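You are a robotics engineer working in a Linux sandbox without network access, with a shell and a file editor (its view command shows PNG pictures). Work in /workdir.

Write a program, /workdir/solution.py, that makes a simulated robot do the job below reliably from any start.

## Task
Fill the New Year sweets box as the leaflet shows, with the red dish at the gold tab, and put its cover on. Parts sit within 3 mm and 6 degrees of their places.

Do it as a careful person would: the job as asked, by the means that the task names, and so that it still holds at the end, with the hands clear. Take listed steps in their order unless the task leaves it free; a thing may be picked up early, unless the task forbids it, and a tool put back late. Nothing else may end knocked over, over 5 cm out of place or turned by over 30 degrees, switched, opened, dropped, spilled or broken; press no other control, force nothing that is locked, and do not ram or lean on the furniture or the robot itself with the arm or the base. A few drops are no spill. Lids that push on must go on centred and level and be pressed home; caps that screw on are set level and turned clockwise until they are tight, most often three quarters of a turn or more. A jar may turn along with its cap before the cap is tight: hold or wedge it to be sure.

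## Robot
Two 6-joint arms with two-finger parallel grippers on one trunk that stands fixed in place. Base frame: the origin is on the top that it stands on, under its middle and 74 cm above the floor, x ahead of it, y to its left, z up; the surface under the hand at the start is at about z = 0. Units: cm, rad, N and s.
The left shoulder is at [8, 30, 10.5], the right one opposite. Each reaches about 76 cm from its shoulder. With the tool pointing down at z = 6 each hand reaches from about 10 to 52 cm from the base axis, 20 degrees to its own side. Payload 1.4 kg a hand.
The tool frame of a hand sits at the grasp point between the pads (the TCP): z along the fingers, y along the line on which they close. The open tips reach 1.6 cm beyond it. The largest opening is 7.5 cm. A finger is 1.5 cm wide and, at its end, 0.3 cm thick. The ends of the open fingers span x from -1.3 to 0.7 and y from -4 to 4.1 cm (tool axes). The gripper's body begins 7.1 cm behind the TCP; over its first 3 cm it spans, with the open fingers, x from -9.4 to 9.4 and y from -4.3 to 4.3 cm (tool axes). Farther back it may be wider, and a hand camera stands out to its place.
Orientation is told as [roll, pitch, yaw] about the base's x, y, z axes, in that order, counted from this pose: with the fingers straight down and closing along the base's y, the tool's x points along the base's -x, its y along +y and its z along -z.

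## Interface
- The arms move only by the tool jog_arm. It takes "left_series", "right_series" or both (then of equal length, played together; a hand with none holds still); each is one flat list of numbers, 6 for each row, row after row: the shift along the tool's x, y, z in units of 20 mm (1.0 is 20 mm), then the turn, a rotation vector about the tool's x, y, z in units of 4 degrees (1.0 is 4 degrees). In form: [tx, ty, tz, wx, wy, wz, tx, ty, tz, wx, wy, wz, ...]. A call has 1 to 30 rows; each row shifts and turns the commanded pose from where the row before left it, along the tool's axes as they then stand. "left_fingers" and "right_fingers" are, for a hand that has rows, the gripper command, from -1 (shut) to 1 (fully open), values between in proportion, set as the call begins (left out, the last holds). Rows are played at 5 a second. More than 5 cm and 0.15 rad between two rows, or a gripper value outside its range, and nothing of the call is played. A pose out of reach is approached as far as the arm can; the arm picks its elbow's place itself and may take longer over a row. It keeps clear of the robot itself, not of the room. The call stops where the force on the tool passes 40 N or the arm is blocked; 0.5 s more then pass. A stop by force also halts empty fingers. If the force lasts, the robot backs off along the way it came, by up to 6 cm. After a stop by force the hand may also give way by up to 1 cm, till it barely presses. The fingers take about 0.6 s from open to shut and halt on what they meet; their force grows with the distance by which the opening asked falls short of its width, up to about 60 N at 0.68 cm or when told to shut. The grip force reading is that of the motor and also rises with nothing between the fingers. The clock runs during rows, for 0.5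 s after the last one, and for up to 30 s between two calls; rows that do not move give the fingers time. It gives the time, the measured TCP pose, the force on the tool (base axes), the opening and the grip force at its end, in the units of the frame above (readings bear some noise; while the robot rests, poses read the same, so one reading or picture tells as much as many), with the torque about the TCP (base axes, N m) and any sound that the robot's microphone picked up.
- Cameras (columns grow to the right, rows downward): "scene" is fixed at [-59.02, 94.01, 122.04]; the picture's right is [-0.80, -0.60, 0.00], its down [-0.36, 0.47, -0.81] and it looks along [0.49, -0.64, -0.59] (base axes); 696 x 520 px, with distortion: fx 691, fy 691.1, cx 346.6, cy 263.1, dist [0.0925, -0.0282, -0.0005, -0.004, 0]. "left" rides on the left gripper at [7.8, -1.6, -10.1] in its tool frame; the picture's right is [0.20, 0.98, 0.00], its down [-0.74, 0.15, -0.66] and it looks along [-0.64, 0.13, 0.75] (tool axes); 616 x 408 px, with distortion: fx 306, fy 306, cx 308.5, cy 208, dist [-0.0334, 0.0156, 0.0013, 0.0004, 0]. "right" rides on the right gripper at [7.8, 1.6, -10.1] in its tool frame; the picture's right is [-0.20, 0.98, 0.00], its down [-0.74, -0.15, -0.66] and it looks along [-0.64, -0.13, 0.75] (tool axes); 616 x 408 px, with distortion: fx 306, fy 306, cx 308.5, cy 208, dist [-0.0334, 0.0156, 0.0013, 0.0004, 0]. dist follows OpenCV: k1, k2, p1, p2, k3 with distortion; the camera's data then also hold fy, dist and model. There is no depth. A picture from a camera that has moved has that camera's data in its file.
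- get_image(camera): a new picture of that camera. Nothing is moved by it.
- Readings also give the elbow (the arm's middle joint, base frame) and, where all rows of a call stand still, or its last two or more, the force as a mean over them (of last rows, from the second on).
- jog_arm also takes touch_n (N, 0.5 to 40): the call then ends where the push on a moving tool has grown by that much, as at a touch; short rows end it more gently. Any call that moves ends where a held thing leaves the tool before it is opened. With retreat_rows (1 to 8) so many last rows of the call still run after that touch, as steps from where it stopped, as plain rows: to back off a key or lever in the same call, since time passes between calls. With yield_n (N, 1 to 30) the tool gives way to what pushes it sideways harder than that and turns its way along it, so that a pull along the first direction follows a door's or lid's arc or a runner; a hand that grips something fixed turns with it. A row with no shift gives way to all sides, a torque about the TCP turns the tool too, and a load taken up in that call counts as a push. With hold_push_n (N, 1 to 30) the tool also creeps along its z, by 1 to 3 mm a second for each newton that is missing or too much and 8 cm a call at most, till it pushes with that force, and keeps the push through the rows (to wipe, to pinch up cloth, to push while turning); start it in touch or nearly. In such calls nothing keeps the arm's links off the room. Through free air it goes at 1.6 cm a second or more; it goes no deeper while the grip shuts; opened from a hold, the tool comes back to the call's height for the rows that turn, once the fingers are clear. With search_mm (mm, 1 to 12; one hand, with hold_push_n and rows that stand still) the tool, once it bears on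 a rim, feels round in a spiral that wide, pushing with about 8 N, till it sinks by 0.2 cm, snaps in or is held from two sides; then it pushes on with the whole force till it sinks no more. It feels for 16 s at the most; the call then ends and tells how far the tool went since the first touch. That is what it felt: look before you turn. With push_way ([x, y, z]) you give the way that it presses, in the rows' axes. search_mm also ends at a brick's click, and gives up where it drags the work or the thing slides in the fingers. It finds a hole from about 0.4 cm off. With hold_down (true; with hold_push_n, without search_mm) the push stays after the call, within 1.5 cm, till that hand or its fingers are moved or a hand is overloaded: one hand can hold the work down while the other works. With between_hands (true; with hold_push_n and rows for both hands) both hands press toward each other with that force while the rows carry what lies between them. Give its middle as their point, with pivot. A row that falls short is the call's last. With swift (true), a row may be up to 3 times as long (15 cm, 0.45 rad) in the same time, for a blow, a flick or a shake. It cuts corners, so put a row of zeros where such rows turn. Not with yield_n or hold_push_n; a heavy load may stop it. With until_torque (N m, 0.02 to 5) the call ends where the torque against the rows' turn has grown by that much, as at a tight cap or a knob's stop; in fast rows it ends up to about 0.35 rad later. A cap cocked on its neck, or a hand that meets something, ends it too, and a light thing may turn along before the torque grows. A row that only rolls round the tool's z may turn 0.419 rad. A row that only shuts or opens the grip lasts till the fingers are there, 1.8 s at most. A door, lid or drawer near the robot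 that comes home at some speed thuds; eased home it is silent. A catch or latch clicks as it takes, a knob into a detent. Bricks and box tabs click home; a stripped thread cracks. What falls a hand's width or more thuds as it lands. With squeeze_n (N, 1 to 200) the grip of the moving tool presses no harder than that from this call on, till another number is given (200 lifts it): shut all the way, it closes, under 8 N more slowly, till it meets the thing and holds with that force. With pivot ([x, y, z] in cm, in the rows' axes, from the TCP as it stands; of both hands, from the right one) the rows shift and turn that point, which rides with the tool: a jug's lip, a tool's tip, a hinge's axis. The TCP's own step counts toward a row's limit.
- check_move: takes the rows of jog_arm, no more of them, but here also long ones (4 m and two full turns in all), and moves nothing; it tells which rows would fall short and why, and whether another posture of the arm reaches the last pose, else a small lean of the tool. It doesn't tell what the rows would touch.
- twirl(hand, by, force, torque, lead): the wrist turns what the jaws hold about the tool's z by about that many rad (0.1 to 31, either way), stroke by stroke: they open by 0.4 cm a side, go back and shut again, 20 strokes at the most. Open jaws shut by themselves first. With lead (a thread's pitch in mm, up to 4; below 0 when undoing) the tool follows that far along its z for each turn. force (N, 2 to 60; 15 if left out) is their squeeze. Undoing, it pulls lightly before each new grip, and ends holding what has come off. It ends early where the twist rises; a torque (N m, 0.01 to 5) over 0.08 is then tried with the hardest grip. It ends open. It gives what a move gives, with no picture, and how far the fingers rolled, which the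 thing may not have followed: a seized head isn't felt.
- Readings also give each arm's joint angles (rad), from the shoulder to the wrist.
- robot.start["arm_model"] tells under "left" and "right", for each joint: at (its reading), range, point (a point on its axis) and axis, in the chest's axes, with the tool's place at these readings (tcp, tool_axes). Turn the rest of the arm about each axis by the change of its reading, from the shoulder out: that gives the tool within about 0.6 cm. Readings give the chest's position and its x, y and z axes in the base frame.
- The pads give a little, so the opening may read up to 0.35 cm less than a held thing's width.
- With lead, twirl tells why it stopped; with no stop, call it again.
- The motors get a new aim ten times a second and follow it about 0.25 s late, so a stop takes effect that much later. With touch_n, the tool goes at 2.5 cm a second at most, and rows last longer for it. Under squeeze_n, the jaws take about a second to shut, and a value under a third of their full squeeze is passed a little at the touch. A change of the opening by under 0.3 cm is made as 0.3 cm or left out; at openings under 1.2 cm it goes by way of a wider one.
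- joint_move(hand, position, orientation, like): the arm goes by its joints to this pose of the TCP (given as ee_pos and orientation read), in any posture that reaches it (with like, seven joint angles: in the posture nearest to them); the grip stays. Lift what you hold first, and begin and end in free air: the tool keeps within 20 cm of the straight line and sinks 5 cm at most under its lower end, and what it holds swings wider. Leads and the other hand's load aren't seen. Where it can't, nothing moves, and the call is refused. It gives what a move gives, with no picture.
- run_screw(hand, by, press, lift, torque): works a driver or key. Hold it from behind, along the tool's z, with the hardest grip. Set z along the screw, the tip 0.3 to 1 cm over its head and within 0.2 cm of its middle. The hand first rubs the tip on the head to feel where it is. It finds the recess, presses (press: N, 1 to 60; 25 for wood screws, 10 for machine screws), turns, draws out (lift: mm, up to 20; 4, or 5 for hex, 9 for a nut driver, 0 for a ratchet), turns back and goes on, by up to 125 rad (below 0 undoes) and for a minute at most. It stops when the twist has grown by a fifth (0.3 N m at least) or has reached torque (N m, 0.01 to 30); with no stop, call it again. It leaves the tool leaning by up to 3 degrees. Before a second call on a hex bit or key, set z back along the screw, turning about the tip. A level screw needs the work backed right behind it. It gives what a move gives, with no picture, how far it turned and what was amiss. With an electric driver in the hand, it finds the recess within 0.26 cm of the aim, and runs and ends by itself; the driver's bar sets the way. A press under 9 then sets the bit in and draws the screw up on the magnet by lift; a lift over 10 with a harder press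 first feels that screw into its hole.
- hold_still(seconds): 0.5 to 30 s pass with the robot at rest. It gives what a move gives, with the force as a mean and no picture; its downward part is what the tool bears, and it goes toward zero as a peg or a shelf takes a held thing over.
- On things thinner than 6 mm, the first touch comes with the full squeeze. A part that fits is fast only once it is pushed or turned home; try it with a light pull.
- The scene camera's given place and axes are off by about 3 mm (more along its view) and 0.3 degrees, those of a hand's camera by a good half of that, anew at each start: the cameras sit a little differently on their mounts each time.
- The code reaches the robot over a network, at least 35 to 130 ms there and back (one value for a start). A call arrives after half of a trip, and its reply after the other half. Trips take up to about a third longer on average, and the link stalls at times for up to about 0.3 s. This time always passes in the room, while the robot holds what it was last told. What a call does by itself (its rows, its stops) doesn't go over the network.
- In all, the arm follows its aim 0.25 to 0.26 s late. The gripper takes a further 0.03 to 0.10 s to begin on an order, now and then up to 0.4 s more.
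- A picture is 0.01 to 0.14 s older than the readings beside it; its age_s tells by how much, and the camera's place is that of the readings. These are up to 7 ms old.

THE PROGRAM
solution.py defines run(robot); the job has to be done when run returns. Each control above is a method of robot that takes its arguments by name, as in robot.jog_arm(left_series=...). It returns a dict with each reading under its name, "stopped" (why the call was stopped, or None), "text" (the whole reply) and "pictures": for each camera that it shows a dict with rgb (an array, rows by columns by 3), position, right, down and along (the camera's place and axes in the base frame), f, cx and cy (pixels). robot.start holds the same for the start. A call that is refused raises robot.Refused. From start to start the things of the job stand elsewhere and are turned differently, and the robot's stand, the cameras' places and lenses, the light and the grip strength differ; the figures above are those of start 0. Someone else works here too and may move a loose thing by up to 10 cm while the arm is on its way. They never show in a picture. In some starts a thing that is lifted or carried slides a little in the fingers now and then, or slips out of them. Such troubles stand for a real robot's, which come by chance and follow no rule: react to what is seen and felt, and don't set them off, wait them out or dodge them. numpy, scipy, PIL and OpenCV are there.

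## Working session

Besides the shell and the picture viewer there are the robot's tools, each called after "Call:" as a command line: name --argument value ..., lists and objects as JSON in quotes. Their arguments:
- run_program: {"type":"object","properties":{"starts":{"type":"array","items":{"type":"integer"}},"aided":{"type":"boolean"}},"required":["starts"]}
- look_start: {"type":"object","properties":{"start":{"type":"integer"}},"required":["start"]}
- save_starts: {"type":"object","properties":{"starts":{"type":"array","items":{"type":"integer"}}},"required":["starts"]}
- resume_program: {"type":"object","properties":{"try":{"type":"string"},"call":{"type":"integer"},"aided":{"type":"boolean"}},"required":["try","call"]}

Start 0 reads:
clock: 0.0
left_ee_pos: [39.66, 29.58, 11.53]
left_orientation: [-0.007, 0.007, 0.002]
left_wrist_force: [-0.1, 0.7, -0.3]
left_ft_torque: [-0.04, 0.03, -0.01]
left_opening: 7.51
left_finger_force: 0.1
left_joint angles: [0.009, 0.431, 0.0, 1.34, 1.379, 1.564, 0.01]
left_elbow: [19.01, 29.9, 34.5]
right_ee_pos: [16.07, -54.0, 12.5]
right_orientation: [-0.005, 0.005, 0.002]
right_wrist_force: [-0.3, 0.7, 0.5]
right_ft_torque: [0.0, 0.0, 0.02]
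right_opening: 7.51
right_finger_force: 0.1
right_joint angles: [-1.023, 0.028, 0.0, 1.798, 1.314, 1.578, -1.025]
right_elbow: [7.41, -32.3, 36.89]
chest position: [-0.01, 0.01, 10.51]
chest axes: [[1.0, 0.0, 0.0], [0.0, 1.0, 0.0], [0.0, 0.0, 1.0]]
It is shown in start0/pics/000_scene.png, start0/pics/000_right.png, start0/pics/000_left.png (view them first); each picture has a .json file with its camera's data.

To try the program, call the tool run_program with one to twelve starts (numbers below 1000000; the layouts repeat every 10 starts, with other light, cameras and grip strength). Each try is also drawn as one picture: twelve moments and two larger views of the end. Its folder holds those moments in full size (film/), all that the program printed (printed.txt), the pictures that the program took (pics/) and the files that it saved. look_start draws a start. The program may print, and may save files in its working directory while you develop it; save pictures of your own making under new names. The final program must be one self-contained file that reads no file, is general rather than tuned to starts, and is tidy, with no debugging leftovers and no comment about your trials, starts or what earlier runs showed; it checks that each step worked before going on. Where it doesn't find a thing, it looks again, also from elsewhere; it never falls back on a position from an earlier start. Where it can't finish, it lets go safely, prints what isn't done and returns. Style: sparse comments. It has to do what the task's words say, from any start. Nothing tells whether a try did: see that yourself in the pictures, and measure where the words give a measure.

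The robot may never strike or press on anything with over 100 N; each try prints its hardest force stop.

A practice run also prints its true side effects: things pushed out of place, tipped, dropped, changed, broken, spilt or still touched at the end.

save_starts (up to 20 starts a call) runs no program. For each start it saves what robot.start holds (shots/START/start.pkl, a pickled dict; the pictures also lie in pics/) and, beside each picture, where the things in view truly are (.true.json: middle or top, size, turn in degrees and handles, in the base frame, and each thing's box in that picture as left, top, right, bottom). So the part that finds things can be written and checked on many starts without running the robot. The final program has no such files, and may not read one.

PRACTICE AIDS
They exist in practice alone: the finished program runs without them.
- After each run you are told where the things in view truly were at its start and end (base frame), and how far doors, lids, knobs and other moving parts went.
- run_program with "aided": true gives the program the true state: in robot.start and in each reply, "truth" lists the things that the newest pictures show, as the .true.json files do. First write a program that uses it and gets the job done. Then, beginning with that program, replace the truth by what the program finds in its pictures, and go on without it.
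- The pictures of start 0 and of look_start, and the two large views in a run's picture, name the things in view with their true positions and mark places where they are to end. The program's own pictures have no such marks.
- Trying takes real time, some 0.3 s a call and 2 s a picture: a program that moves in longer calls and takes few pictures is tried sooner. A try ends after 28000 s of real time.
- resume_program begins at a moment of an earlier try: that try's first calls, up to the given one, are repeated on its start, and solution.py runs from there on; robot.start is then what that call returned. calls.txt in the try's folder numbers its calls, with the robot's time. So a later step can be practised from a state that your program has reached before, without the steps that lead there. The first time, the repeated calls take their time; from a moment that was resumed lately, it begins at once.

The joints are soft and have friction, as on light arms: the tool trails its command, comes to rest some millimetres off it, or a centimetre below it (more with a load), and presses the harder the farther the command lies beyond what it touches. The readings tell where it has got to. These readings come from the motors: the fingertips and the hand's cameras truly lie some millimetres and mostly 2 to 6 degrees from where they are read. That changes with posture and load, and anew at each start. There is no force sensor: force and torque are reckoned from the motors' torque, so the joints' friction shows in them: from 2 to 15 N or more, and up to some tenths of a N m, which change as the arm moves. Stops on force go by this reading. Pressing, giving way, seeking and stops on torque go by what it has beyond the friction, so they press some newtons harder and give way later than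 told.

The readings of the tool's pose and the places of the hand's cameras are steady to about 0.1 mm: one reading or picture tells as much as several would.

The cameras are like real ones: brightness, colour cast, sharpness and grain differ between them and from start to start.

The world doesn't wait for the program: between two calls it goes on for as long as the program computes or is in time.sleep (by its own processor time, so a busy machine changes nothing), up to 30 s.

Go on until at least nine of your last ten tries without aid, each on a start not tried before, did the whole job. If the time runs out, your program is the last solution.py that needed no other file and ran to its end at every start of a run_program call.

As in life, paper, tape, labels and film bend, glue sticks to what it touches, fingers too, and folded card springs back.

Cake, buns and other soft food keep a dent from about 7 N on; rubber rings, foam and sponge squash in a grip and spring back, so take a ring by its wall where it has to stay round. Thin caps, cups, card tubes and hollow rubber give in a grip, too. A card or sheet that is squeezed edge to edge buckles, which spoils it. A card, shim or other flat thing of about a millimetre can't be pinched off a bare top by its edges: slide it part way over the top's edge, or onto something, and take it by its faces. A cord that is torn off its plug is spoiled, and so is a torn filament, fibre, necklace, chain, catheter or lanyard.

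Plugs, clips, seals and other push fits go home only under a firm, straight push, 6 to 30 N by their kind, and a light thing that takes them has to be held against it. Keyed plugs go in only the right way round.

```bash
cd /workdir; ls -laR . | head -50; cat start0/pics/*.json; nproc; free -g; python3 -V; pip list 2>/dev/null
```

```text
.:
total 16
drwxr-xr-x  4 agent agent 4096 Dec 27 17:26 .
drwxr-xr-x 22 root  root  4096 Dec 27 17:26 ..
drwxr-xr-x  2 agent agent 4096 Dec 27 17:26 pics
drwxr-xr-x  3 agent agent 4096 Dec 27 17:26 start0

./pics:
total 8
drwxr-xr-x 2 agent agent 4096 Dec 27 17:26 .
drwxr-xr-x 4 agent agent 4096 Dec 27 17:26 ..

./start0:
total 12
drwxr-xr-x 3 agent agent 4096 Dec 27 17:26 .
drwxr-xr-x 4 agent agent 4096 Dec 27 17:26 ..
drwxr-xr-x 2 agent agent 4096 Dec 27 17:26 pics

./start0/pics:
total 1112
drwxr-xr-x 2 agent agent   4096 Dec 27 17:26 .
drwxr-xr-x 3 agent agent   4096 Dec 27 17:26 ..
-rw-r--r-- 1 agent agent    273 Jan  1  1970 000_left.json
-rw-r--r-- 1 agent agent 325529 Jan  1  1970 000_left.png
-rw-r--r-- 1 agent agent    273 Jan  1  1970 000_right.json
-rw-r--r-- 1 agent agent 328599 Jan  1  1970 000_right.png
-rw-r--r-- 1 agent agent    277 Jan  1  1970 000_scene.json
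-rw-r--r-- 1 agent agent 455450 Jan  1  1970 000_scene.png
{"position": [31.94, 28.04, 21.7], "right": [-0.2044, 0.9789, -0.0064], "down": [0.7436, 0.1595, 0.6493], "along": [0.6366, 0.1279, -0.7605], "f": 306.0, "cx": 308.5, "cy": 208.0, "fy": 306.0, "dist": [-0.0334, 0.0156, 0.0013, 0.0004, 0], "model": "radial", "age_s": 0.045}{"position": [8.37, -52.32, 22.54], "right": [0.202, 0.9794, -0.0087], "down": [0.743, -0.1474, 0.6529], "along": [0.6381, -0.1384, -0.7574], "f": 306.0, "cx": 308.5, "cy": 208.0, "fy": 306.0, "dist": [-0.0334, 0.0156, 0.0013, 0.0004, 0], "model": "radial", "age_s": 0.018}{"position": [-59.02, 94.01, 122.04], "right": [-0.7966, -0.6045, 0.0], "down": [-0.3575, 0.4711, -0.8064], "along": [0.4874, -0.6424, -0.5914], "f": 691.0, "cx": 346.6, "cy": 263.1, "fy": 691.1, "dist": [0.0925, -0.0282, -0.0005, -0.004, 0], "model": "radial", "age_s": 0.061}2
               total        used        free      shared  buff/cache   available
Mem:               3           0           3           0           0           3
Swap:              0           0           0
Python 3.13.15
```

View /workdir/start0/pics/000_scene.png

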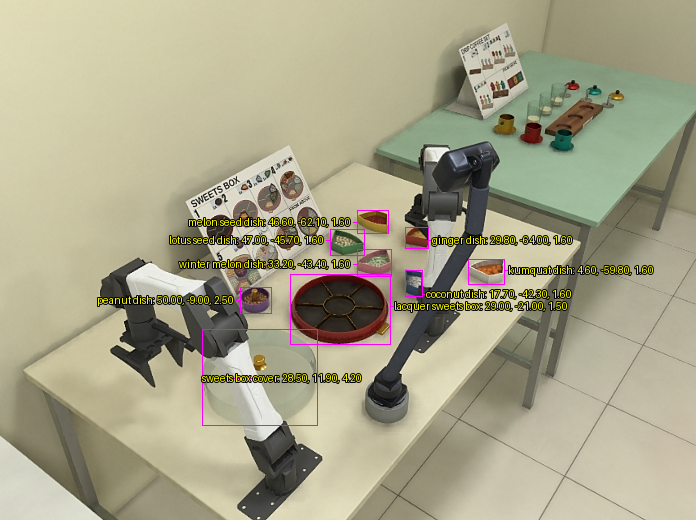

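View /workdir/start0/pics/000_left.png

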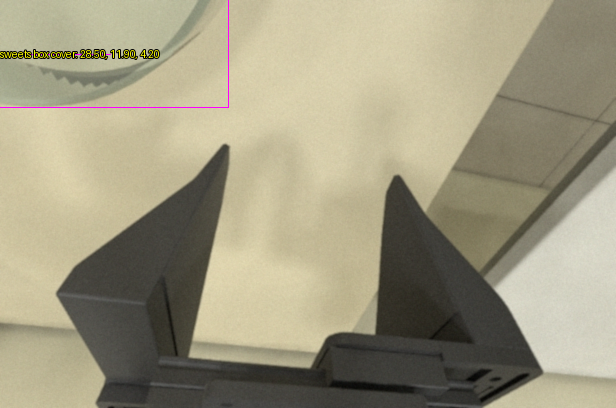

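View /workdir/start0/pics/000_right.png

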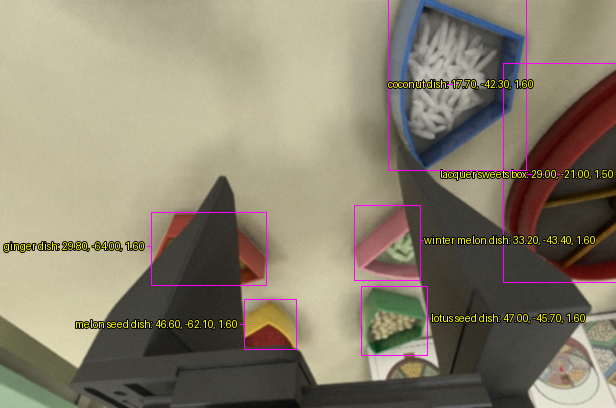

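Call:
save_starts --starts '[0,1,2,3,4,5,6,7,8,9,10,11,12,13,14,15,16,17,18,19]'

```text
shots/0: start.pkl, pics/000_scene.true.json, pics/000_right.true.json, pics/000_left.true.json
shots/1: start.pkl, pics/000_scene.true.json, pics/000_right.true.json, pics/000_left.true.json
shots/2: start.pkl, pics/000_scene.true.json, pics/000_right.true.json, pics/000_left.true.json
shots/3: start.pkl, pics/000_scene.true.json, pics/000_right.true.json, pics/000_left.true.json
shots/4: start.pkl, pics/000_scene.true.json, pics/000_right.true.json, pics/000_left.true.json
shots/5: start.pkl, pics/000_scene.true.json, pics/000_right.true.json, pics/000_left.true.json
shots/6: start.pkl, pics/000_scene.true.json, pics/000_right.true.json, pics/000_left.true.json
shots/7: start.pkl, pics/000_scene.true.json, pics/000_right.true.json, pics/000_left.true.json
shots/8: start.pkl, pics/000_scene.true.json, pics/000_right.true.json, pics/000_left.true.json
shots/9: start.pkl, pics/000_scene.true.json, pics/000_right.true.json, pics/000_left.true.json
shots/10: start.pkl, pics/000_scene.true.json, pics/000_right.true.json, pics/000_left.true.json
shots/11: start.pkl, pics/000_scene.true.json, pics/000_right.true.json, pics/000_left.true.json
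shots/12: start.pkl, pics/000_scene.true.json, pics/000_right.true.json, pics/000_left.true.json
shots/13: start.pkl, pics/000_scene.true.json, pics/000_right.true.json, pics/000_left.true.json
shots/14: start.pkl, pics/000_scene.true.json, pics/000_right.true.json, pics/000_left.true.json
shots/15: start.pkl, pics/000_scene.true.json, pics/000_right.true.json, pics/000_left.true.json
shots/16: start.pkl, pics/000_scene.true.json, pics/000_right.true.json, pics/000_left.true.json
shots/17: start.pkl, pics/000_scene.true.json, pics/000_right.true.json, pics/000_left.true.json
shots/18: start.pkl, pics/000_scene.true.json, pics/000_right.true.json, pics/000_left.true.json
shots/19: start.pkl, pics/000_scene.true.json, pics/000_right.true.json, pics/000_left.true.json
```

Call:
look_start --start 1

```text
clock: 0.0
left_ee_pos: [39.61, 29.59, 12.1]
left_orientation: [-0.007, 0.009, 0.002]
left_wrist_force: [-0.3, -0.7, -0.2]
left_ft_torque: [-0.01, 0.01, -0.01]
left_opening: 7.5
left_finger_force: 0.0
left_joint angles: [0.007, 0.431, 0.0, 1.316, 1.403, 1.564, 0.01]
left_elbow: [19.01, 29.9, 34.51]
right_ee_pos: [16.11, -54.12, 12.37]
right_orientation: [-0.011, 0.004, -0.004]
right_wrist_force: [0.6, 0.6, -0.1]
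right_ft_torque: [0.01, 0.02, -0.01]
right_opening: 7.5
right_finger_force: 0.1
right_joint angles: [-1.025, 0.03, 0.0, 1.801, 1.304, 1.58, -1.021]
right_elbow: [7.39, -32.42, 36.9]
chest position: [0.0, -0.01, 10.51]
chest axes: [[1.0, 0.0, 0.0], [0.0, 1.0, 0.0], [0.0, 0.0, 1.0]]
pictures: runs/002_start1/pics/000_scene.png, runs/002_start1/pics/000_right.png, runs/002_start1/pics/000_left.png
```

```bash
cd /workdir; ls -R shots/0; for f in shots/0/pics/*.true.json; do echo $f; cat $f; echo; done; python3 -c "
import pickle
d=pickle.load(open('shots/0/start.pkl','rb'))
for k,v in d.items():
    if k=='pictures':
        for c,p in v.items(): print(c,{a:(b if a!='rgb' else b.shape) for a,b in p.items()})
    else: print(k,repr(v))
"; python3 -c "
import numpy,scipy,cv2,PIL;print(numpy.__version__,scipy.__version__,cv2.__version__,PIL.__version__)
import matplotlib"
```

```text
shots/0:
pics
start.pkl

shots/0/pics:
000_left.json
000_left.png
000_left.true.json
000_right.json
000_right.png
000_right.true.json
000_scene.json
000_scene.png
000_scene.true.json
shots/0/pics/000_left.true.json
{"time_s": 0.0, "things": [{"name": "lacquer sweets box", "centre": [29.0, -21.0, 1.5], "size": [26.8, 28.6, 3.0], "yaw": -87.0, "tilt": 0, "foot_top_z": [0.0, 3.0]}, {"name": "ginger dish", "centre": [29.8, -64.0, 1.6], "size": [11.5, 7.5, 3.2], "yaw": -102.0, "tilt": 0, "foot_top_z": [0.0, 3.2]}, {"name": "lotus seed dish", "centre": [47.0, -45.7, 1.6], "size": [11.5, 7.5, 3.2], "yaw": 178.0, "tilt": 0, "foot_top_z": [0.0, 3.2]}, {"name": "coconut dish", "centre": [17.7, -42.3, 1.6], "size": [11.5, 7.5, 3.2], "yaw": -175.0, "tilt": 0, "foot_top_z": [0.0, 3.2]}, {"name": "melon seed dish", "centre": [46.6, -62.1, 1.6], "size": [11.5, 7.5, 3.2], "yaw": 4.0, "tilt": 0, "foot_top_z": [0.0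, 3.2]}, {"name": "kumquat dish", "centre": [4.6, -59.8, 1.6], "size": [11.5, 7.5, 3.2], "yaw": -125.0, "tilt": 0, "foot_top_z": [0.0, 3.2]}, {"name": "winter melon dish", "centre": [33.2, -43.4, 1.6], "size": [11.5, 7.5, 3.2], "yaw": -106.0, "tilt": 0, "foot_top_z": [0.0, 3.2]}, {"name": "peanut dish", "centre": [50.0, -9.0, 2.5], "size": [8.0, 8.0, 5.0], "yaw": -89.0, "tilt": 0, "foot_top_z": [0.0, 5.0], "handles": [[50.0, -9.0, 4.3]]}, {"name": "sweets box cover", "centre": [28.5, 11.9, 4.2], "size": [26.7, 26.7, 8.3], "yaw": -177.0, "tilt": 0, "foot_top_z": [0.0, 8.3], "handles": [[28.5, 11.9, 7.6]], "box": [-7, -2, 228, 107]}]}
shots/0/pics/000_right.true.json
{"time_s": 0.0, "things": [{"name": "lacquer sweets box", "centre": [29.0, -21.0, 1.5], "size": [26.8, 28.6, 3.0], "yaw": -87.0, "tilt": 0, "foot_top_z": [0.0, 3.0], "box": [503, 63, 624, 282]}, {"name": "ginger dish", "centre": [29.8, -64.0, 1.6], "size": [11.5, 7.5, 3.2], "yaw": -102.0, "tilt": 0, "foot_top_z": [0.0, 3.2], "box": [151, 212, 266, 285]}, {"name": "lotus seed dish", "centre": [47.0, -45.7, 1.6], "size": [11.5, 7.5, 3.2], "yaw": 178.0, "tilt": 0, "foot_top_z": [0.0, 3.2], "box": [361, 286, 427, 355]}, {"name": "coconut dish", "centre": [17.7, -42.3, 1.6], "size": [11.5, 7.5, 3.2], "yaw": -175.0, "tilt": 0, "foot_top_z": [0.0, 3.2], "box": [388, -3, 526, 170]}, {"name": "melon seed dish", "centre": [46.6, -62.1, 1.6], "size": [11.5, 7.5, 3.2], "yaw": 4.0, "tilt": 0, "foot_top_z": [0.0, 3.2], "box": [244, 299, 296, 349]}, {"name": "kumquat dish", "centre": [4.6, -59.8, 1.6], "size": [11.5, 7.5, 3.2], "yaw": -125.0, "tilt": 0, "foot_top_z": [0.0, 3.2]}, {"name": "winter melon dish", "centre": [33.2, -43.4, 1.6], "size": [11.5, 7.5, 3.2], "yaw": -106.0, "tilt": 0, "foot_top_z": [0.0, 3.2], "box": [354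, 205, 420, 280]}, {"name": "peanut dish", "centre": [50.0, -9.0, 2.5], "size": [8.0, 8.0, 5.0], "yaw": -89.0, "tilt": 0, "foot_top_z": [0.0, 5.0], "handles": [[50.0, -9.0, 4.3]]}, {"name": "sweets box cover", "centre": [28.5, 11.9, 4.2], "size": [26.7, 26.7, 8.3], "yaw": -177.0, "tilt": 0, "foot_top_z": [0.0, 8.3], "handles": [[28.5, 11.9, 7.6]]}]}
shots/0/pics/000_scene.true.json
{"time_s": 0.0, "things": [{"name": "lacquer sweets box", "centre": [29.0, -21.0, 1.5], "size": [26.8, 28.6, 3.0], "yaw": -87.0, "tilt": 0, "foot_top_z": [0.0, 3.0], "box": [290, 274, 390, 344]}, {"name": "ginger dish", "centre": [29.8, -64.0, 1.6], "size": [11.5, 7.5, 3.2], "yaw": -102.0, "tilt": 0, "foot_top_z": [0.0, 3.2], "box": [405, 227, 428, 248]}, {"name": "lotus seed dish", "centre": [47.0, -45.7, 1.6], "size": [11.5, 7.5, 3.2], "yaw": 178.0, "tilt": 0, "foot_top_z": [0.0, 3.2], "box": [330, 229, 364, 255]}, {"name": "coconut dish", "centre": [17.7, -42.3, 1.6], "size": [11.5, 7.5, 3.2], "yaw": -175.0, "tilt": 0, "foot_top_z": [0.0, 3.2], "box": [405, 270, 422, 296]}, {"name": "melon seed dish", "centre": [46.6, -62.1, 1.6], "size": [11.5, 7.5, 3.2], "yaw": 4.0, "tilt": 0, "foot_top_z": [0.0, 3.2], "box": [357, 210, 388, 233]}, {"name": "kumquat dish", "centre": [4.6, -59.8, 1.6], "size": [11.5, 7.5, 3.2], "yaw": -125.0, "tilt": 0, "foot_top_z": [0.0, 3.2], "box": [468, 259, 504, 284]}, {"name": "winter melon dish", "centre": [33.2, -43.4, 1.6], "size": [11.5, 7.5, 3.2], "yaw": -106.0, "tilt": 0, "foot_top_z": [0.0, 3.2], "box": [357, 249, 391, 276]}, {"name": "peanut dish", "centre": [50.0, -9.0, 2.5], "size": [8.0, 8.0, 5.0], "yaw": -89.0, "tilt": 0, "foot_top_z": [0.0, 5.0], "handles": [[50.0, -9.0, 4.3]], "box": [240, 287, 271, 313]}, {"name": "sweets box cover", "centre": [28.5,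 11.9, 4.2], "size": [26.7, 26.7, 8.3], "yaw": -177.0, "tilt": 0, "foot_top_z": [0.0, 8.3], "handles": [[28.5, 11.9, 7.6]], "box": [202, 329, 317, 425]}]}
stopped None
text 'clock: 0.0\nleft_ee_pos: [39.66, 29.58, 11.53]\nleft_orientation: [-0.007, 0.007, 0.002]\nleft_wrist_force: [-0.1, 0.7, -0.3]\nleft_ft_torque: [-0.04, 0.03, -0.01]\nleft_opening: 7.51\nleft_finger_force: 0.1\nleft_joint angles: [0.009, 0.431, 0.0, 1.34, 1.379, 1.564, 0.01]\nleft_elbow: [19.01, 29.9, 34.5]\nright_ee_pos: [16.07, -54.0, 12.5]\nright_orientation: [-0.005, 0.005, 0.002]\nright_wrist_force: [-0.3, 0.7, 0.5]\nright_ft_torque: [0.0, 0.0, 0.02]\nright_opening: 7.51\nright_finger_force: 0.1\nright_joint angles: [-1.023, 0.028, 0.0, 1.798, 1.314, 1.578, -1.025]\nright_elbow: [7.41, -32.3, 36.89]\nchest position: [-0.01, 0.01, 10.51]\nchest axes: [[1.0, 0.0, 0.0], [0.0, 1.0, 0.0], [0.0, 0.0, 1.0]]'
clock 0.0
left_ee_pos [39.66, 29.58, 11.53]
left_orientation [-0.007, 0.007, 0.002]
left_wrist_force [-0.1, 0.7, -0.3]
left_ft_torque [-0.04, 0.03, -0.01]
left_opening 7.51
left_finger_force 0.1
left_joint angles [0.009, 0.431, 0.0, 1.34, 1.379, 1.564, 0.01]
left_elbow [19.01, 29.9, 34.5]
right_ee_pos [16.07, -54.0, 12.5]
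right_orientation [-0.005, 0.005, 0.002]
right_wrist_force [-0.3, 0.7, 0.5]
right_ft_torque [0.0, 0.0, 0.02]
right_opening 7.51
right_finger_force 0.1
right_joint angles [-1.023, 0.028, 0.0, 1.798, 1.314, 1.578, -1.025]
right_elbow [7.41, -32.3, 36.89]
chest position [-0.01, 0.01, 10.51]
chest axes [[1.0, 0.0, 0.0], [0.0, 1.0, 0.0], [0.0, 0.0, 1.0]]
scene {'position': array([-59.02,  94.01, 122.04]), 'right': array([-0.7966, -0.6045,  0.    ]), 'down': array([-0.3575,  0.4711, -0.8064]), 'along': array([ 0.4874, -0.6424, -0.5914]), 'f': 691.0, 'cx': 346.6, 'cy': 263.1, 'fy': 691.1, 'dist': array([ 0.0925, -0.0282, -0.0005, -0.004 ,  0.    ]), 'model': 'radial', 'age_s': 0.061, 'rgb': (520, 696, 3)}
right {'position': array([  8.37, -52.32,  22.54]), 'right': array([ 0.202 ,  0.9794, -0.0087]), 'down': array([ 0.743 , -0.1474,  0.6529]), 'along': array([ 0.6381, -0.1384, -0.7574]), 'f': 306.0, 'cx': 308.5, 'cy': 208.0, 'fy': 306.0, 'dist': array([-0.0334,  0.0156,  0.0013,  0.0004,  0.    ]), 'model': 'radial', 'age_s': 0.018, 'rgb': (408, 616, 3)}
left {'position': array([31.94, 28.04, 21.7 ]), 'right': array([-0.2044,  0.9789, -0.0064]), 'down': array([0.7436, 0.1595, 0.6493]), 'along': array([ 0.6366,  0.1279, -0.7605]), 'f': 306.0, 'cx': 308.5, 'cy': 208.0, 'fy': 306.0, 'dist': array([-0.0334,  0.0156,  0.0013,  0.0004,  0.    ]), 'model': 'radial', 'age_s': 0.045, 'rgb': (408, 616, 3)}
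arm_model {'left': {'at': [0.0082, 0.43057, 0.0, 1.33989, 1.37811, 1.56399, 0.00977], 'range': [[-2.58309, 3.01942], [-1.53589, 2.05949], [0.0, 0.0], [0.03491, 3.05433], [-1.53589, 1.53589], [0.03491, 3.10669], [-2.05949, 2.05949]], 'point': [[6.0, 30.0, -4.09], [8.0, 29.98, 0.0], [8.0, 29.98, 0.0], [19.02, 29.89, 23.99], [44.22, 29.68, 25.02], [48.12, 29.65, 17.59], [44.14, 29.66, 14.09]], 'axis': [[0.0, 0.0, -1.0], [0.0082, 1.0, 0.0], [0.0, 0.0, 0.0], [0.0082, 1.0, 0.0], [0.0082, 1.0, 0.0], [0.9999, -0.0082, -0.007], [0.0071, 0.0068, 1.0]], 'slides': [False, False, False, False, False, False, False], 'tcp': [39.65, 29.57, 1.02], 'tool_axes': [[-1.0, -0.0016, 0.0071], [-0.0016, 1.0, -0.0068], [-0.0071, -0.0068, -1.0]]}, 'right': {'at': [-1.02364, 0.02775, 0.0, 1.79856, 1.31336, 1.57865, -1.02451], 'range': [[-2.58309, 3.01942], [-1.53589, 2.05949], [0.0, 0.0], [0.03491, 3.05433], [-1.53589, 1.53589], [0.03491, 3.10669], [-2.05949, 2.05949]], 'point': [[6.0, -30.0, -4.09], [7.04, -31.71, 0.0], [7.04, -31.71, 0.0], [7.42, -32.33, 26.39], [20.55, -53.87, 26.01], [22.61, -57.26, 18.62], [20.53, -53.9, 15.08]], 'axis': [[0.0, 0.0, 1.0], [0.854, 0.5203, 0.0], [0.0, 0.0, 0.0], [0.854, 0.5203, 0.0], [0.854, 0.5203, 0.0], [-0.5203, 0.854, -0.002], [-0.0057, -0.0058, -1.0]], 'slides': [False, False, False, False, False, False, False], 'tcp': [16.06, -53.98, 2.0], 'tool_axes': [[-1.0, -0.001, 0.0057], [-0.001, 1.0, -0.0058], [-0.0057, -0.0058, -1.0]]}}
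2.3.5 1.16.1 4.12.0 12.3.0Traceback (most recent call last):
  File "<string>", line 3, in <module>
    import matplotlib
ModuleNotFoundError: No module named 'matplotlib'
```

View /workdir/runs/002_start1/pics/000_scene.png

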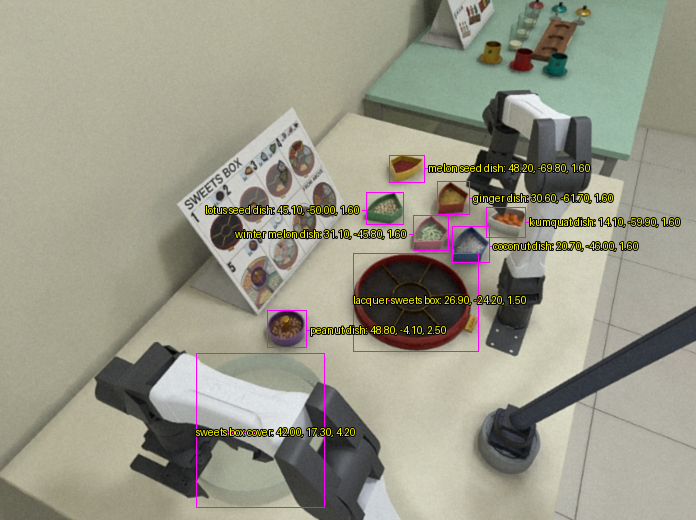

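```bash
cd /workdir; cat > tab.py <<'E'
import json,pickle,numpy as np,cv2
for s in range(20):
    t=json.load(open(f'shots/{s}/pics/000_scene.true.json'))
    d=pickle.load(open(f'shots/{s}/start.pkl','rb'))
    p=d['pictures']['scene']
    print('start',s,'scene',p['position'],p['f'],p['rgb'].shape,d['pictures']['right']['f'],d['pictures']['right']['rgb'].shape,d['right_ee_pos'],d['left_ee_pos'])
    if s<11:
      for o in t['things']: print('    ',o['name'],o['centre'],o['size'],o['yaw'])
ims=[pickle.load(open(f'shots/{s}/start.pkl','rb'))['pictures']['scene']['rgb'] for s in range(20)]
for k in range(4):
    a=[cv2.resize(i,(696,520)) for i in ims[k*6:k*6+6]]
    while len(a)<6:a.append(a[0]*0)
    cv2.imwrite(f'/tmp/m{k}.png',np.vstack([np.hstack(a[:3]),np.hstack(a[3:])])[...,::-1])
E
python3 tab.py
```

```text
start 0 scene [-59.02  94.01 122.04] 691.0 (520, 696, 3) 306.0 (408, 616, 3) [16.07, -54.0, 12.5] [39.66, 29.58, 11.53]
     lacquer sweets box [29.0, -21.0, 1.5] [26.8, 28.6, 3.0] -87.0
     ginger dish [29.8, -64.0, 1.6] [11.5, 7.5, 3.2] -102.0
     lotus seed dish [47.0, -45.7, 1.6] [11.5, 7.5, 3.2] 178.0
     coconut dish [17.7, -42.3, 1.6] [11.5, 7.5, 3.2] -175.0
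     melon seed dish [46.6, -62.1, 1.6] [11.5, 7.5, 3.2] 4.0
     kumquat dish [4.6, -59.8, 1.6] [11.5, 7.5, 3.2] -125.0
     winter melon dish [33.2, -43.4, 1.6] [11.5, 7.5, 3.2] -106.0
     peanut dish [50.0, -9.0, 2.5] [8.0, 8.0, 5.0] -89.0
     sweets box cover [28.5, 11.9, 4.2] [26.7, 26.7, 8.3] -177.0
start 1 scene [ 6.86 51.   92.44] 519.3 (520, 696, 3) 306.0 (408, 616, 3) [16.11, -54.12, 12.37] [39.61, 29.59, 12.1]
     lacquer sweets box [26.9, -24.2, 1.5] [26.8, 28.6, 3.0] -92.0
     ginger dish [30.6, -61.7, 1.6] [11.5, 7.5, 3.2] -86.0
     lotus seed dish [45.1, -50.0, 1.6] [11.5, 7.5, 3.2] -109.0
     coconut dish [20.7, -46.0, 1.6] [11.5, 7.5, 3.2] -95.0
     melon seed dish [48.2, -69.8, 1.6] [11.5, 7.5, 3.2] 66.0
     kumquat dish [14.1, -59.9, 1.6] [11.5, 7.5, 3.2] 5.0
     winter melon dish [31.1, -45.8, 1.6] [11.5, 7.5, 3.2] -91.0
     peanut dish [48.8, -4.1, 2.5] [8.0, 8.0, 5.0] -74.0
     sweets box cover [42.0, 17.3, 4.2] [26.7, 26.7, 8.3] -6.0
start 2 scene [-4.42 35.11 96.45] 508.7 (520, 696, 3) 306.0 (408, 616, 3) [16.12, -54.05, 12.43] [39.52, 29.57, 12.14]
     lacquer sweets box [26.2, -24.2, 1.5] [26.8, 28.6, 3.0] -90.0
     ginger dish [28.9, -62.8, 1.6] [11.5, 7.5, 3.2] 76.0
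     lotus seed dish [51.2, -55.6, 1.6] [11.5, 7.5, 3.2] -16.0
     coconut dish [7.1, -50.7, 1.6] [11.5, 7.5, 3.2] -115.0
     melon seed dish [55.6, -70.9, 1.6] [11.5, 7.5, 3.2] -70.0
     kumquat dish [7.1, -65.7, 1.6] [11.5, 7.5, 3.2] -98.0
     winter melon dish [35.3, -45.7, 1.6] [11.5, 7.5, 3.2] -80.0
     peanut dish [48.9, -14.8, 2.5] [8.0, 8.0, 5.0] -88.0
     sweets box cover [35.3, 10.8, 4.2] [26.7, 26.7, 8.3] 175.0
start 3 scene [ -6.06 -78.53  99.09] 453.8 (520, 696, 3) 306.0 (408, 616, 3) [39.62, -29.61, 12.43] [39.73, 29.56, 12.12]
     lacquer sweets box [29.1, -21.5, 1.5] [26.8, 28.6, 3.0] -88.0
     ginger dish [31.1, -72.0, 1.6] [11.5, 7.5, 3.2] 84.0
     lotus seed dish [45.9, -47.5, 1.6] [11.5, 7.5, 3.2] -104.0
     coconut dish [10.6, -46.8, 1.6] [11.5, 7.5, 3.2] 34.0
     melon seed dish [60.5, -60.1, 1.6] [11.5, 7.5, 3.2] 11.0
     kumquat dish [8.1, -65.8, 1.6] [11.5, 7.5, 3.2] 144.0
     winter melon dish [31.4, -52.1, 1.6] [11.5, 7.5, 3.2] -83.0
     peanut dish [49.9, -10.9, 2.5] [8.0, 8.0, 5.0] -87.0
     sweets box cover [36.0, 12.7, 4.2] [26.7, 26.7, 8.3] 72.0
     leaflet [65.7, -26.6, 13.3] [42.0, 19.3, 26.5] -90.0
start 4 scene [-25.03  33.08  85.31] 611.6 (520, 696, 3) 306.0 (408, 616, 3) [8.64, -63.95, 12.59] [39.67, 29.51, 12.15]
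     lacquer sweets box [29.7, -23.9, 1.5] [26.8, 28.6, 3.0] -178.0
     ginger dish [30.3, -64.0, 1.6] [11.5, 7.5, 3.2] -89.0
     lotus seed dish [46.0, -49.6, 1.6] [11.5, 7.5, 3.2] -109.0
     coconut dish [17.8, -52.4, 1.6] [11.5, 7.5, 3.2] 11.0
     melon seed dish [50.6, -64.3, 1.6] [11.5, 7.5, 3.2] -156.0
     kumquat dish [14.7, -64.8, 1.6] [11.5, 7.5, 3.2] -152.0
     winter melon dish [34.5, -50.7, 1.6] [11.5, 7.5, 3.2] -88.0
     peanut dish [50.3, -14.0, 2.5] [8.0, 8.0, 5.0] -86.0
     sweets box cover [39.3, 10.4, 4.2] [26.7, 26.7, 8.3] -71.0
start 5 scene [-8.82 29.27 99.82] 507.8 (520, 696, 3) 306.0 (408, 616, 3) [16.06, -54.16, 12.45] [39.71, 29.53, 12.16]
     lacquer sweets box [29.1, -25.0, 1.5] [26.8, 28.6, 3.0] -86.0
     ginger dish [29.8, -63.4, 1.6] [11.5, 7.5, 3.2] -84.0
     lotus seed dish [42.2, -48.6, 1.6] [11.5, 7.5, 3.2] -86.0
     coconut dish [20.0, -47.0, 1.6] [11.5, 7.5, 3.2] -87.0
     melon seed dish [47.3, -72.9, 1.6] [11.5, 7.5, 3.2] 23.0
     kumquat dish [15.4, -62.9, 1.6] [11.5, 7.5, 3.2] -131.0
     winter melon dish [30.2, -47.2, 1.6] [11.5, 7.5, 3.2] -92.0
     peanut dish [50.0, -18.0, 2.5] [8.0, 8.0, 5.0] -92.0
     sweets box cover [36.3, 12.1, 4.2] [26.7, 26.7, 8.3] -67.0
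start 6 scene [ 4.55 37.74 98.91] 483.8 (520, 696, 3) 306.0 (408, 616, 3) [16.07, -54.09, 12.4] [39.68, 29.57, 12.09]
     lacquer sweets box [27.9, -20.6, 1.5] [26.8, 28.6, 3.0] -84.0
     ginger dish [26.9, -67.1, 1.6] [11.5, 7.5, 3.2] 134.0
     lotus seed dish [44.9, -49.2, 1.6] [11.5, 7.5, 3.2] 70.0
     coconut dish [10.6, -47.2, 1.6] [11.5, 7.5, 3.2] 38.0
     melon seed dish [57.7, -63.8, 1.6] [11.5, 7.5, 3.2] -33.0
     kumquat dish [6.2, -61.8, 1.6] [11.5, 7.5, 3.2] -177.0
     winter melon dish [31.8, -52.0, 1.6] [11.5, 7.5, 3.2] -89.0
     peanut dish [49.5, -12.2, 2.5] [8.0, 8.0, 5.0] -82.0
     sweets box cover [38.4, 16.2, 4.2] [26.7, 26.7, 8.3] 102.0
start 7 scene [-36.3   58.18 106.85] 691.0 (520, 696, 3) 306.0 (408, 616, 3) [16.08, -54.07, 12.39] [39.68, 29.52, 12.11]
     lacquer sweets box [30.3, -24.3, 1.5] [26.8, 28.6, 3.0] -91.0
     ginger dish [22.9, -74.8, 1.6] [11.5, 7.5, 3.2] -14.0
     lotus seed dish [45.2, -47.2, 1.6] [11.5, 7.5, 3.2] -91.0
     coconut dish [20.3, -46.0, 1.6] [11.5, 7.5, 3.2] -99.0
     melon seed dish [41.5, -64.5, 1.6] [11.5, 7.5, 3.2] -88.0
     kumquat dish [11.4, -60.4, 1.6] [11.5, 7.5, 3.2] -19.0
     winter melon dish [31.0, -50.1, 1.6] [11.5, 7.5, 3.2] -91.0
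     peanut dish [50.3, -12.8, 2.5] [8.0, 8.0, 5.0] -93.0
     sweets box cover [38.3, 9.4, 4.2] [26.7, 26.7, 8.3] -82.0
start 8 scene [ -6.17 -22.17 119.72] 586.8 (520, 696, 3) 306.0 (408, 616, 3) [39.62, -29.57, 12.46] [39.67, 29.54, 12.1]
     lacquer sweets box [26.1, -22.7, 1.5] [26.8, 28.6, 3.0] 179.0
     ginger dish [28.9, -63.1, 1.6] [11.5, 7.5, 3.2] -75.0
     lotus seed dish [48.7, -45.9, 1.6] [11.5, 7.5, 3.2] 72.0
     coconut dish [15.6, -48.3, 1.6] [11.5, 7.5, 3.2] -98.0
     melon seed dish [44.2, -65.6, 1.6] [11.5, 7.5, 3.2] 77.0
     kumquat dish [11.2, -67.9, 1.6] [11.5, 7.5, 3.2] 42.0
     winter melon dish [30.7, -45.6, 1.6] [11.5, 7.5, 3.2] -68.0
     peanut dish [49.5, -14.1, 2.5] [8.0, 8.0, 5.0] -92.0
     sweets box cover [41.9, 15.9, 4.2] [26.7, 26.7, 8.3] -117.0
     leaflet [65.7, -26.3, 13.3] [42.0, 19.3, 26.5] -90.0
start 9 scene [-10.81  45.08  85.98] 585.6 (520, 696, 3) 306.0 (408, 616, 3) [16.05, -54.08, 12.38] [39.65, 29.57, 12.11]
     lacquer sweets box [27.5, -21.4, 1.5] [26.8, 28.6, 3.0] -89.0
     ginger dish [30.6, -63.4, 1.6] [11.5, 7.5, 3.2] -85.0
     lotus seed dish [46.8, -45.7, 1.6] [11.5, 7.5, 3.2] 81.0
     coconut dish [17.7, -43.2, 1.6] [11.5, 7.5, 3.2] 30.0
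     melon seed dish [44.5, -60.6, 1.6] [11.5, 7.5, 3.2] -176.0
     kumquat dish [12.8, -64.8, 1.6] [11.5, 7.5, 3.2] -23.0
     winter melon dish [33.4, -46.3, 1.6] [11.5, 7.5, 3.2] -89.0
     peanut dish [49.1, -15.3, 2.5] [8.0, 8.0, 5.0] -83.0
     sweets box cover [36.7, 12.7, 4.2] [26.7, 26.7, 8.3] -175.0
start 10 scene [-6.73 32.53 98.39] 514.2 (520, 696, 3) 306.0 (408, 616, 3) [16.06, -54.0, 12.5] [39.64, 29.58, 11.52]
     lacquer sweets box [29.0, -21.0, 1.5] [26.8, 28.6, 3.0] -87.0
     ginger dish [29.8, -64.0, 1.6] [11.5, 7.5, 3.2] -102.0
     lotus seed dish [47.0, -45.7, 1.6] [11.5, 7.5, 3.2] 178.0
     coconut dish [17.7, -42.3, 1.6] [11.5, 7.5, 3.2] -175.0
     melon seed dish [46.6, -62.1, 1.6] [11.5, 7.5, 3.2] 4.0
     kumquat dish [4.6, -59.8, 1.6] [11.5, 7.5, 3.2] -125.0
     winter melon dish [33.2, -43.4, 1.6] [11.5, 7.5, 3.2] -106.0
     peanut dish [50.0, -9.0, 2.5] [8.0, 8.0, 5.0] -89.0
     sweets box cover [28.5, 11.9, 4.2] [26.7, 26.7, 8.3] -177.0
start 11 scene [-20.65  52.58  75.21] 684.7 (520, 696, 3) 306.0 (408, 616, 3) [16.1, -54.14, 12.37] [39.62, 29.59, 12.11]
start 12 scene [-27.34  43.5   72.01] 620.1 (520, 696, 3) 306.0 (408, 616, 3) [16.13, -54.07, 12.42] [39.55, 29.55, 12.12]
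start 13 scene [-14.85  40.12  85.55] 541.0 (520, 696, 3) 306.0 (408, 616, 3) [39.61, -29.59, 12.42] [39.71, 29.56, 12.09]
start 14 scene [ 2.8  42.35 94.2 ] 546.4 (520, 696, 3) 306.0 (408, 616, 3) [8.65, -63.95, 12.61] [39.63, 29.51, 12.14]
start 15 scene [-18.86  44.29  80.81] 570.4 (520, 696, 3) 306.0 (408, 616, 3) [16.08, -54.12, 12.45] [39.69, 29.56, 12.18]
start 16 scene [ -35.29 -104.49  105.7 ] 691.0 (520, 696, 3) 306.0 (408, 616, 3) [16.08, -54.08, 12.41] [39.69, 29.57, 12.07]
start 17 scene [-28.82  80.91  85.08] 691.0 (520, 696, 3) 306.0 (408, 616, 3) [16.07, -54.08, 12.39] [39.69, 29.53, 12.09]
start 18 scene [ -45.25 -106.46  160.66] 691.0 (520, 696, 3) 306.0 (408, 616, 3) [39.61, -29.57, 12.45] [39.67, 29.56, 12.08]
start 19 scene [-19.24  39.9   85.23] 601.0 (520, 696, 3) 306.0 (408, 616, 3) [16.05, -54.06, 12.4] [39.66, 29.53, 12.1]
```

View /tmp/m0.png

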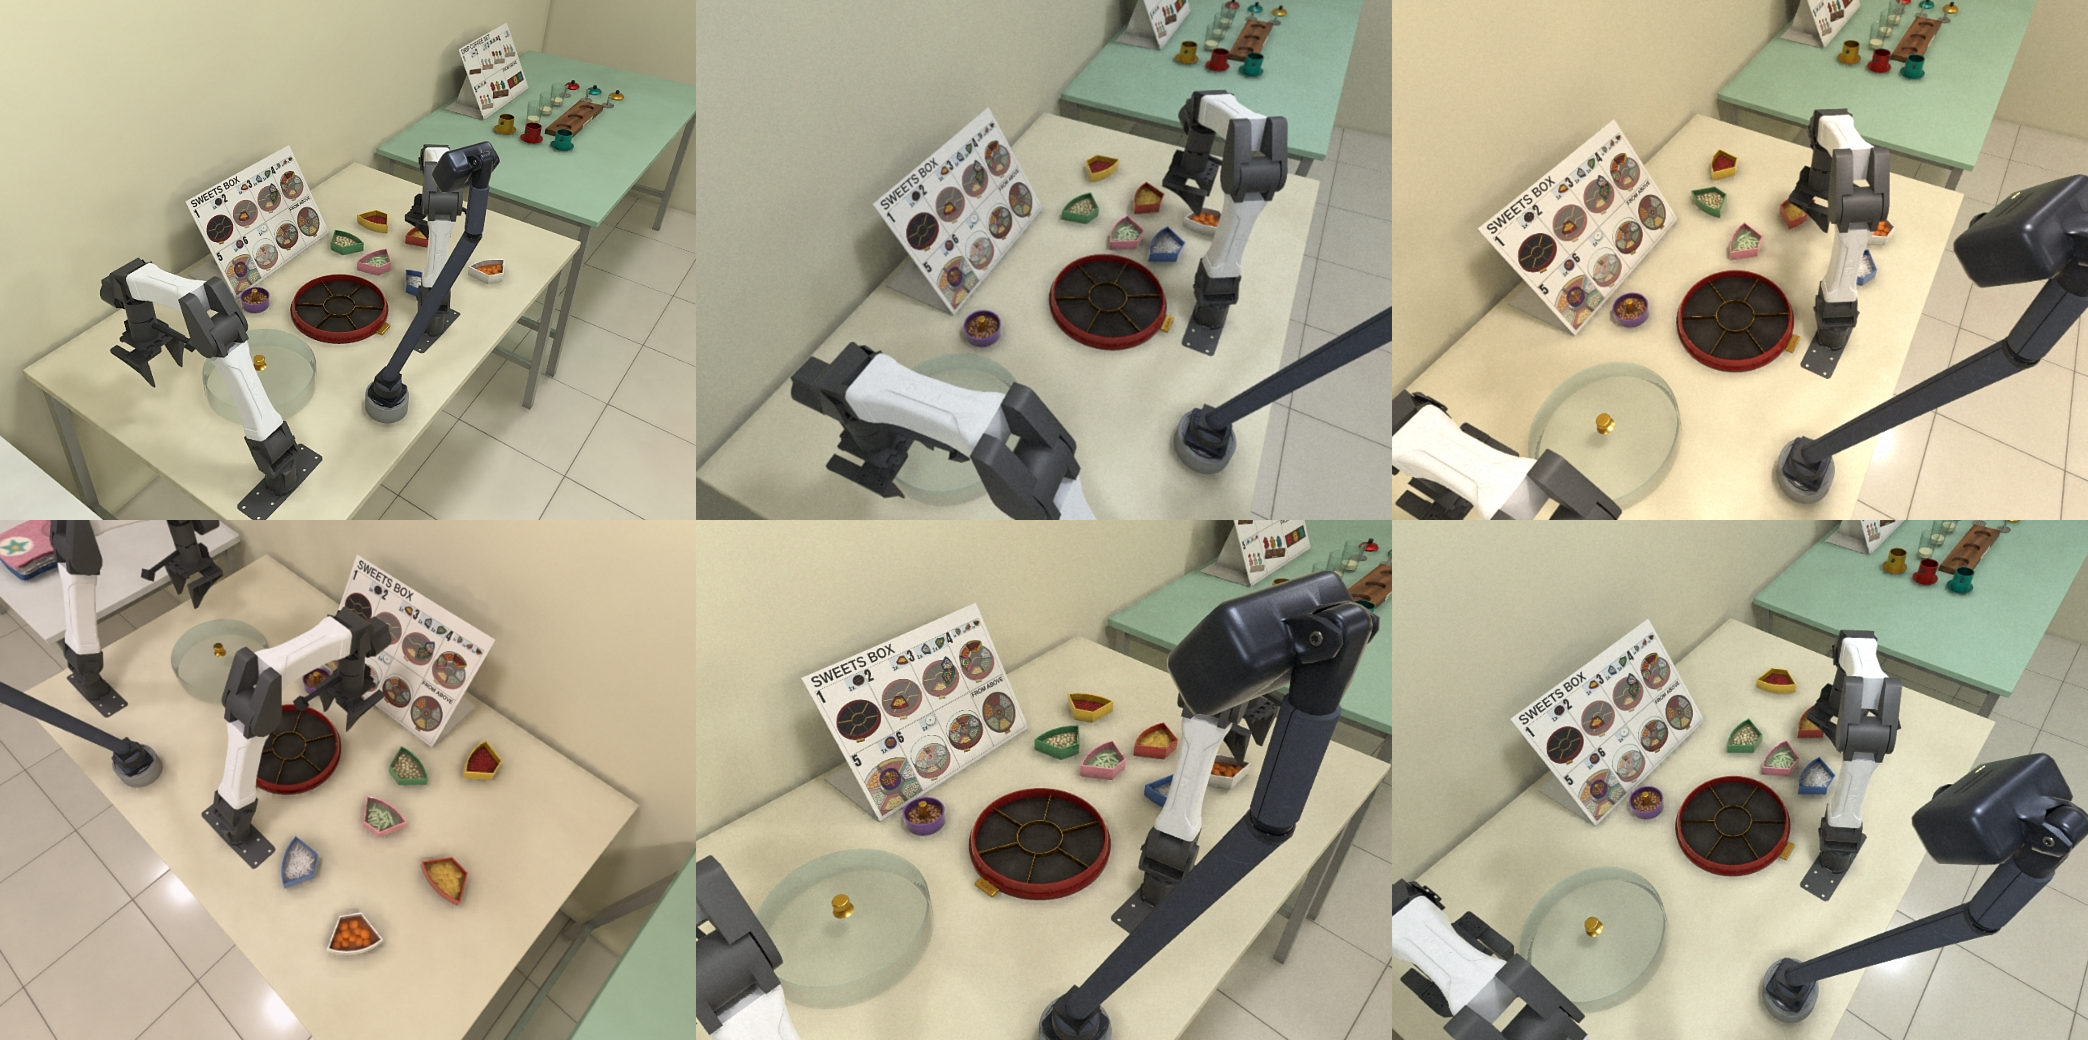

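View /tmp/m1.png

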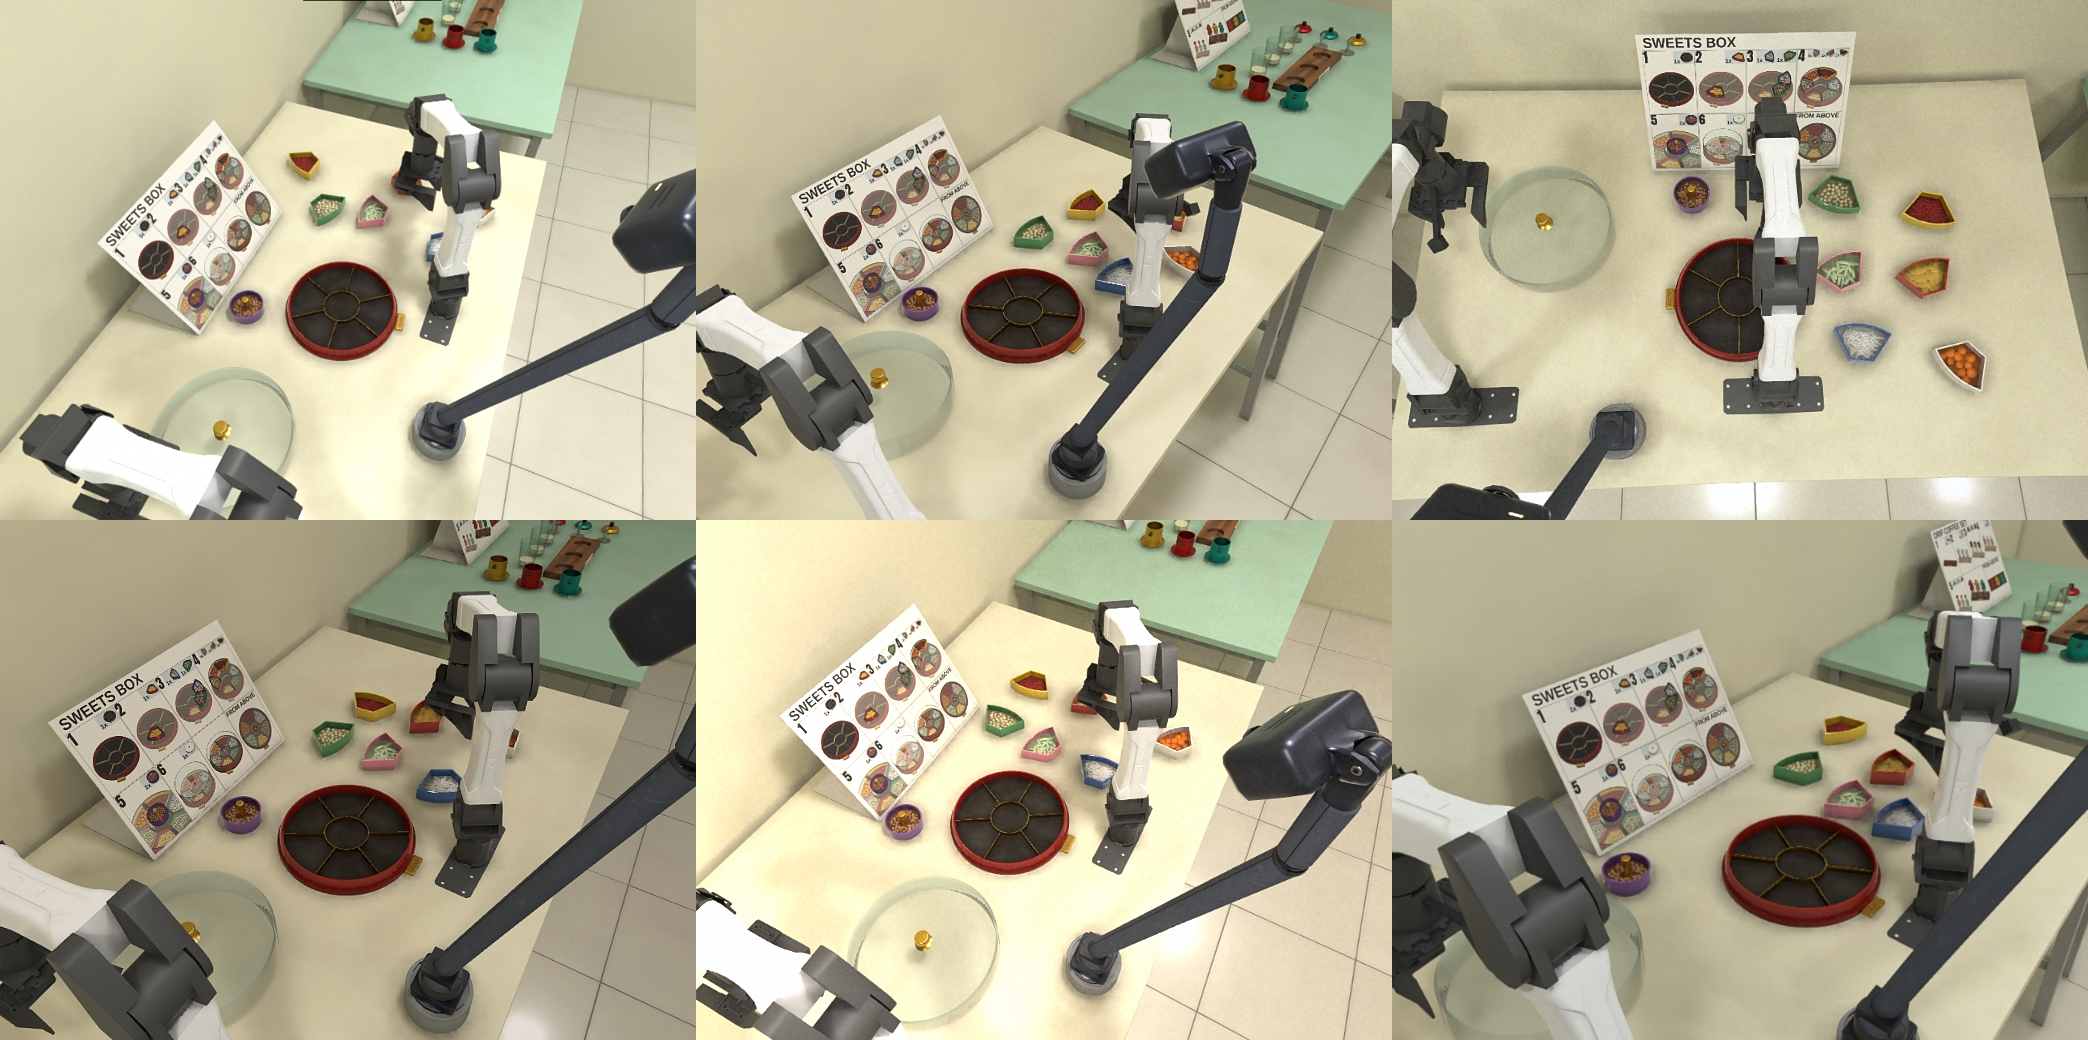

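```bash
cd /workdir; cat > solution.py <<'E'
import numpy as np, pickle
from scipy.spatial.transform import Rotation as Rot
R0=np.diag([-1.,1,-1])
def rot(o): return Rot.from_euler('xyz',o).as_matrix()@R0
def run(robot):
    print(robot.start.keys()); print(dir(robot))
    log=[]
    st=robot.start
    def go(p,o):
        try:
            r=robot.joint_move(hand='right',position=list(p),orientation=list(o))
        except robot.Refused as e:
            print('refused',p,o,e); return
        print(p,o,r['text'])
        r=robot.get_image(camera='right')
        print(r.keys(), r['text'])
        log.append(r)
    r=robot.jog_arm(right_series=[0,0,-2,0,0,0]*3)
    print(r.keys(), r['text'], r['pictures'].keys())
    go([40,-28,22],[0,-0.35,0])
    go([48,-20,20],[0,-0.45,0])
    go([48,-38,20],[0,-0.45,0])
    go([46,-20,12],[0,-0.45,0])
    go([46,-38,12],[0,-0.45,0])
    go([24,-22,14],[0,0.4,0])
    go([24,-22,9],[0,0.0,0])
    go([30,-45,9],[0,0.0,0])
    go([33,-43,7],[0,0.6,0])
    go([46,-9,9],[0,0.0,0])
    go([30,8,14],[0,0.0,0])
    pickle.dump(log,open('log.pkl','wb'))
E
```

```text
(no output)
```

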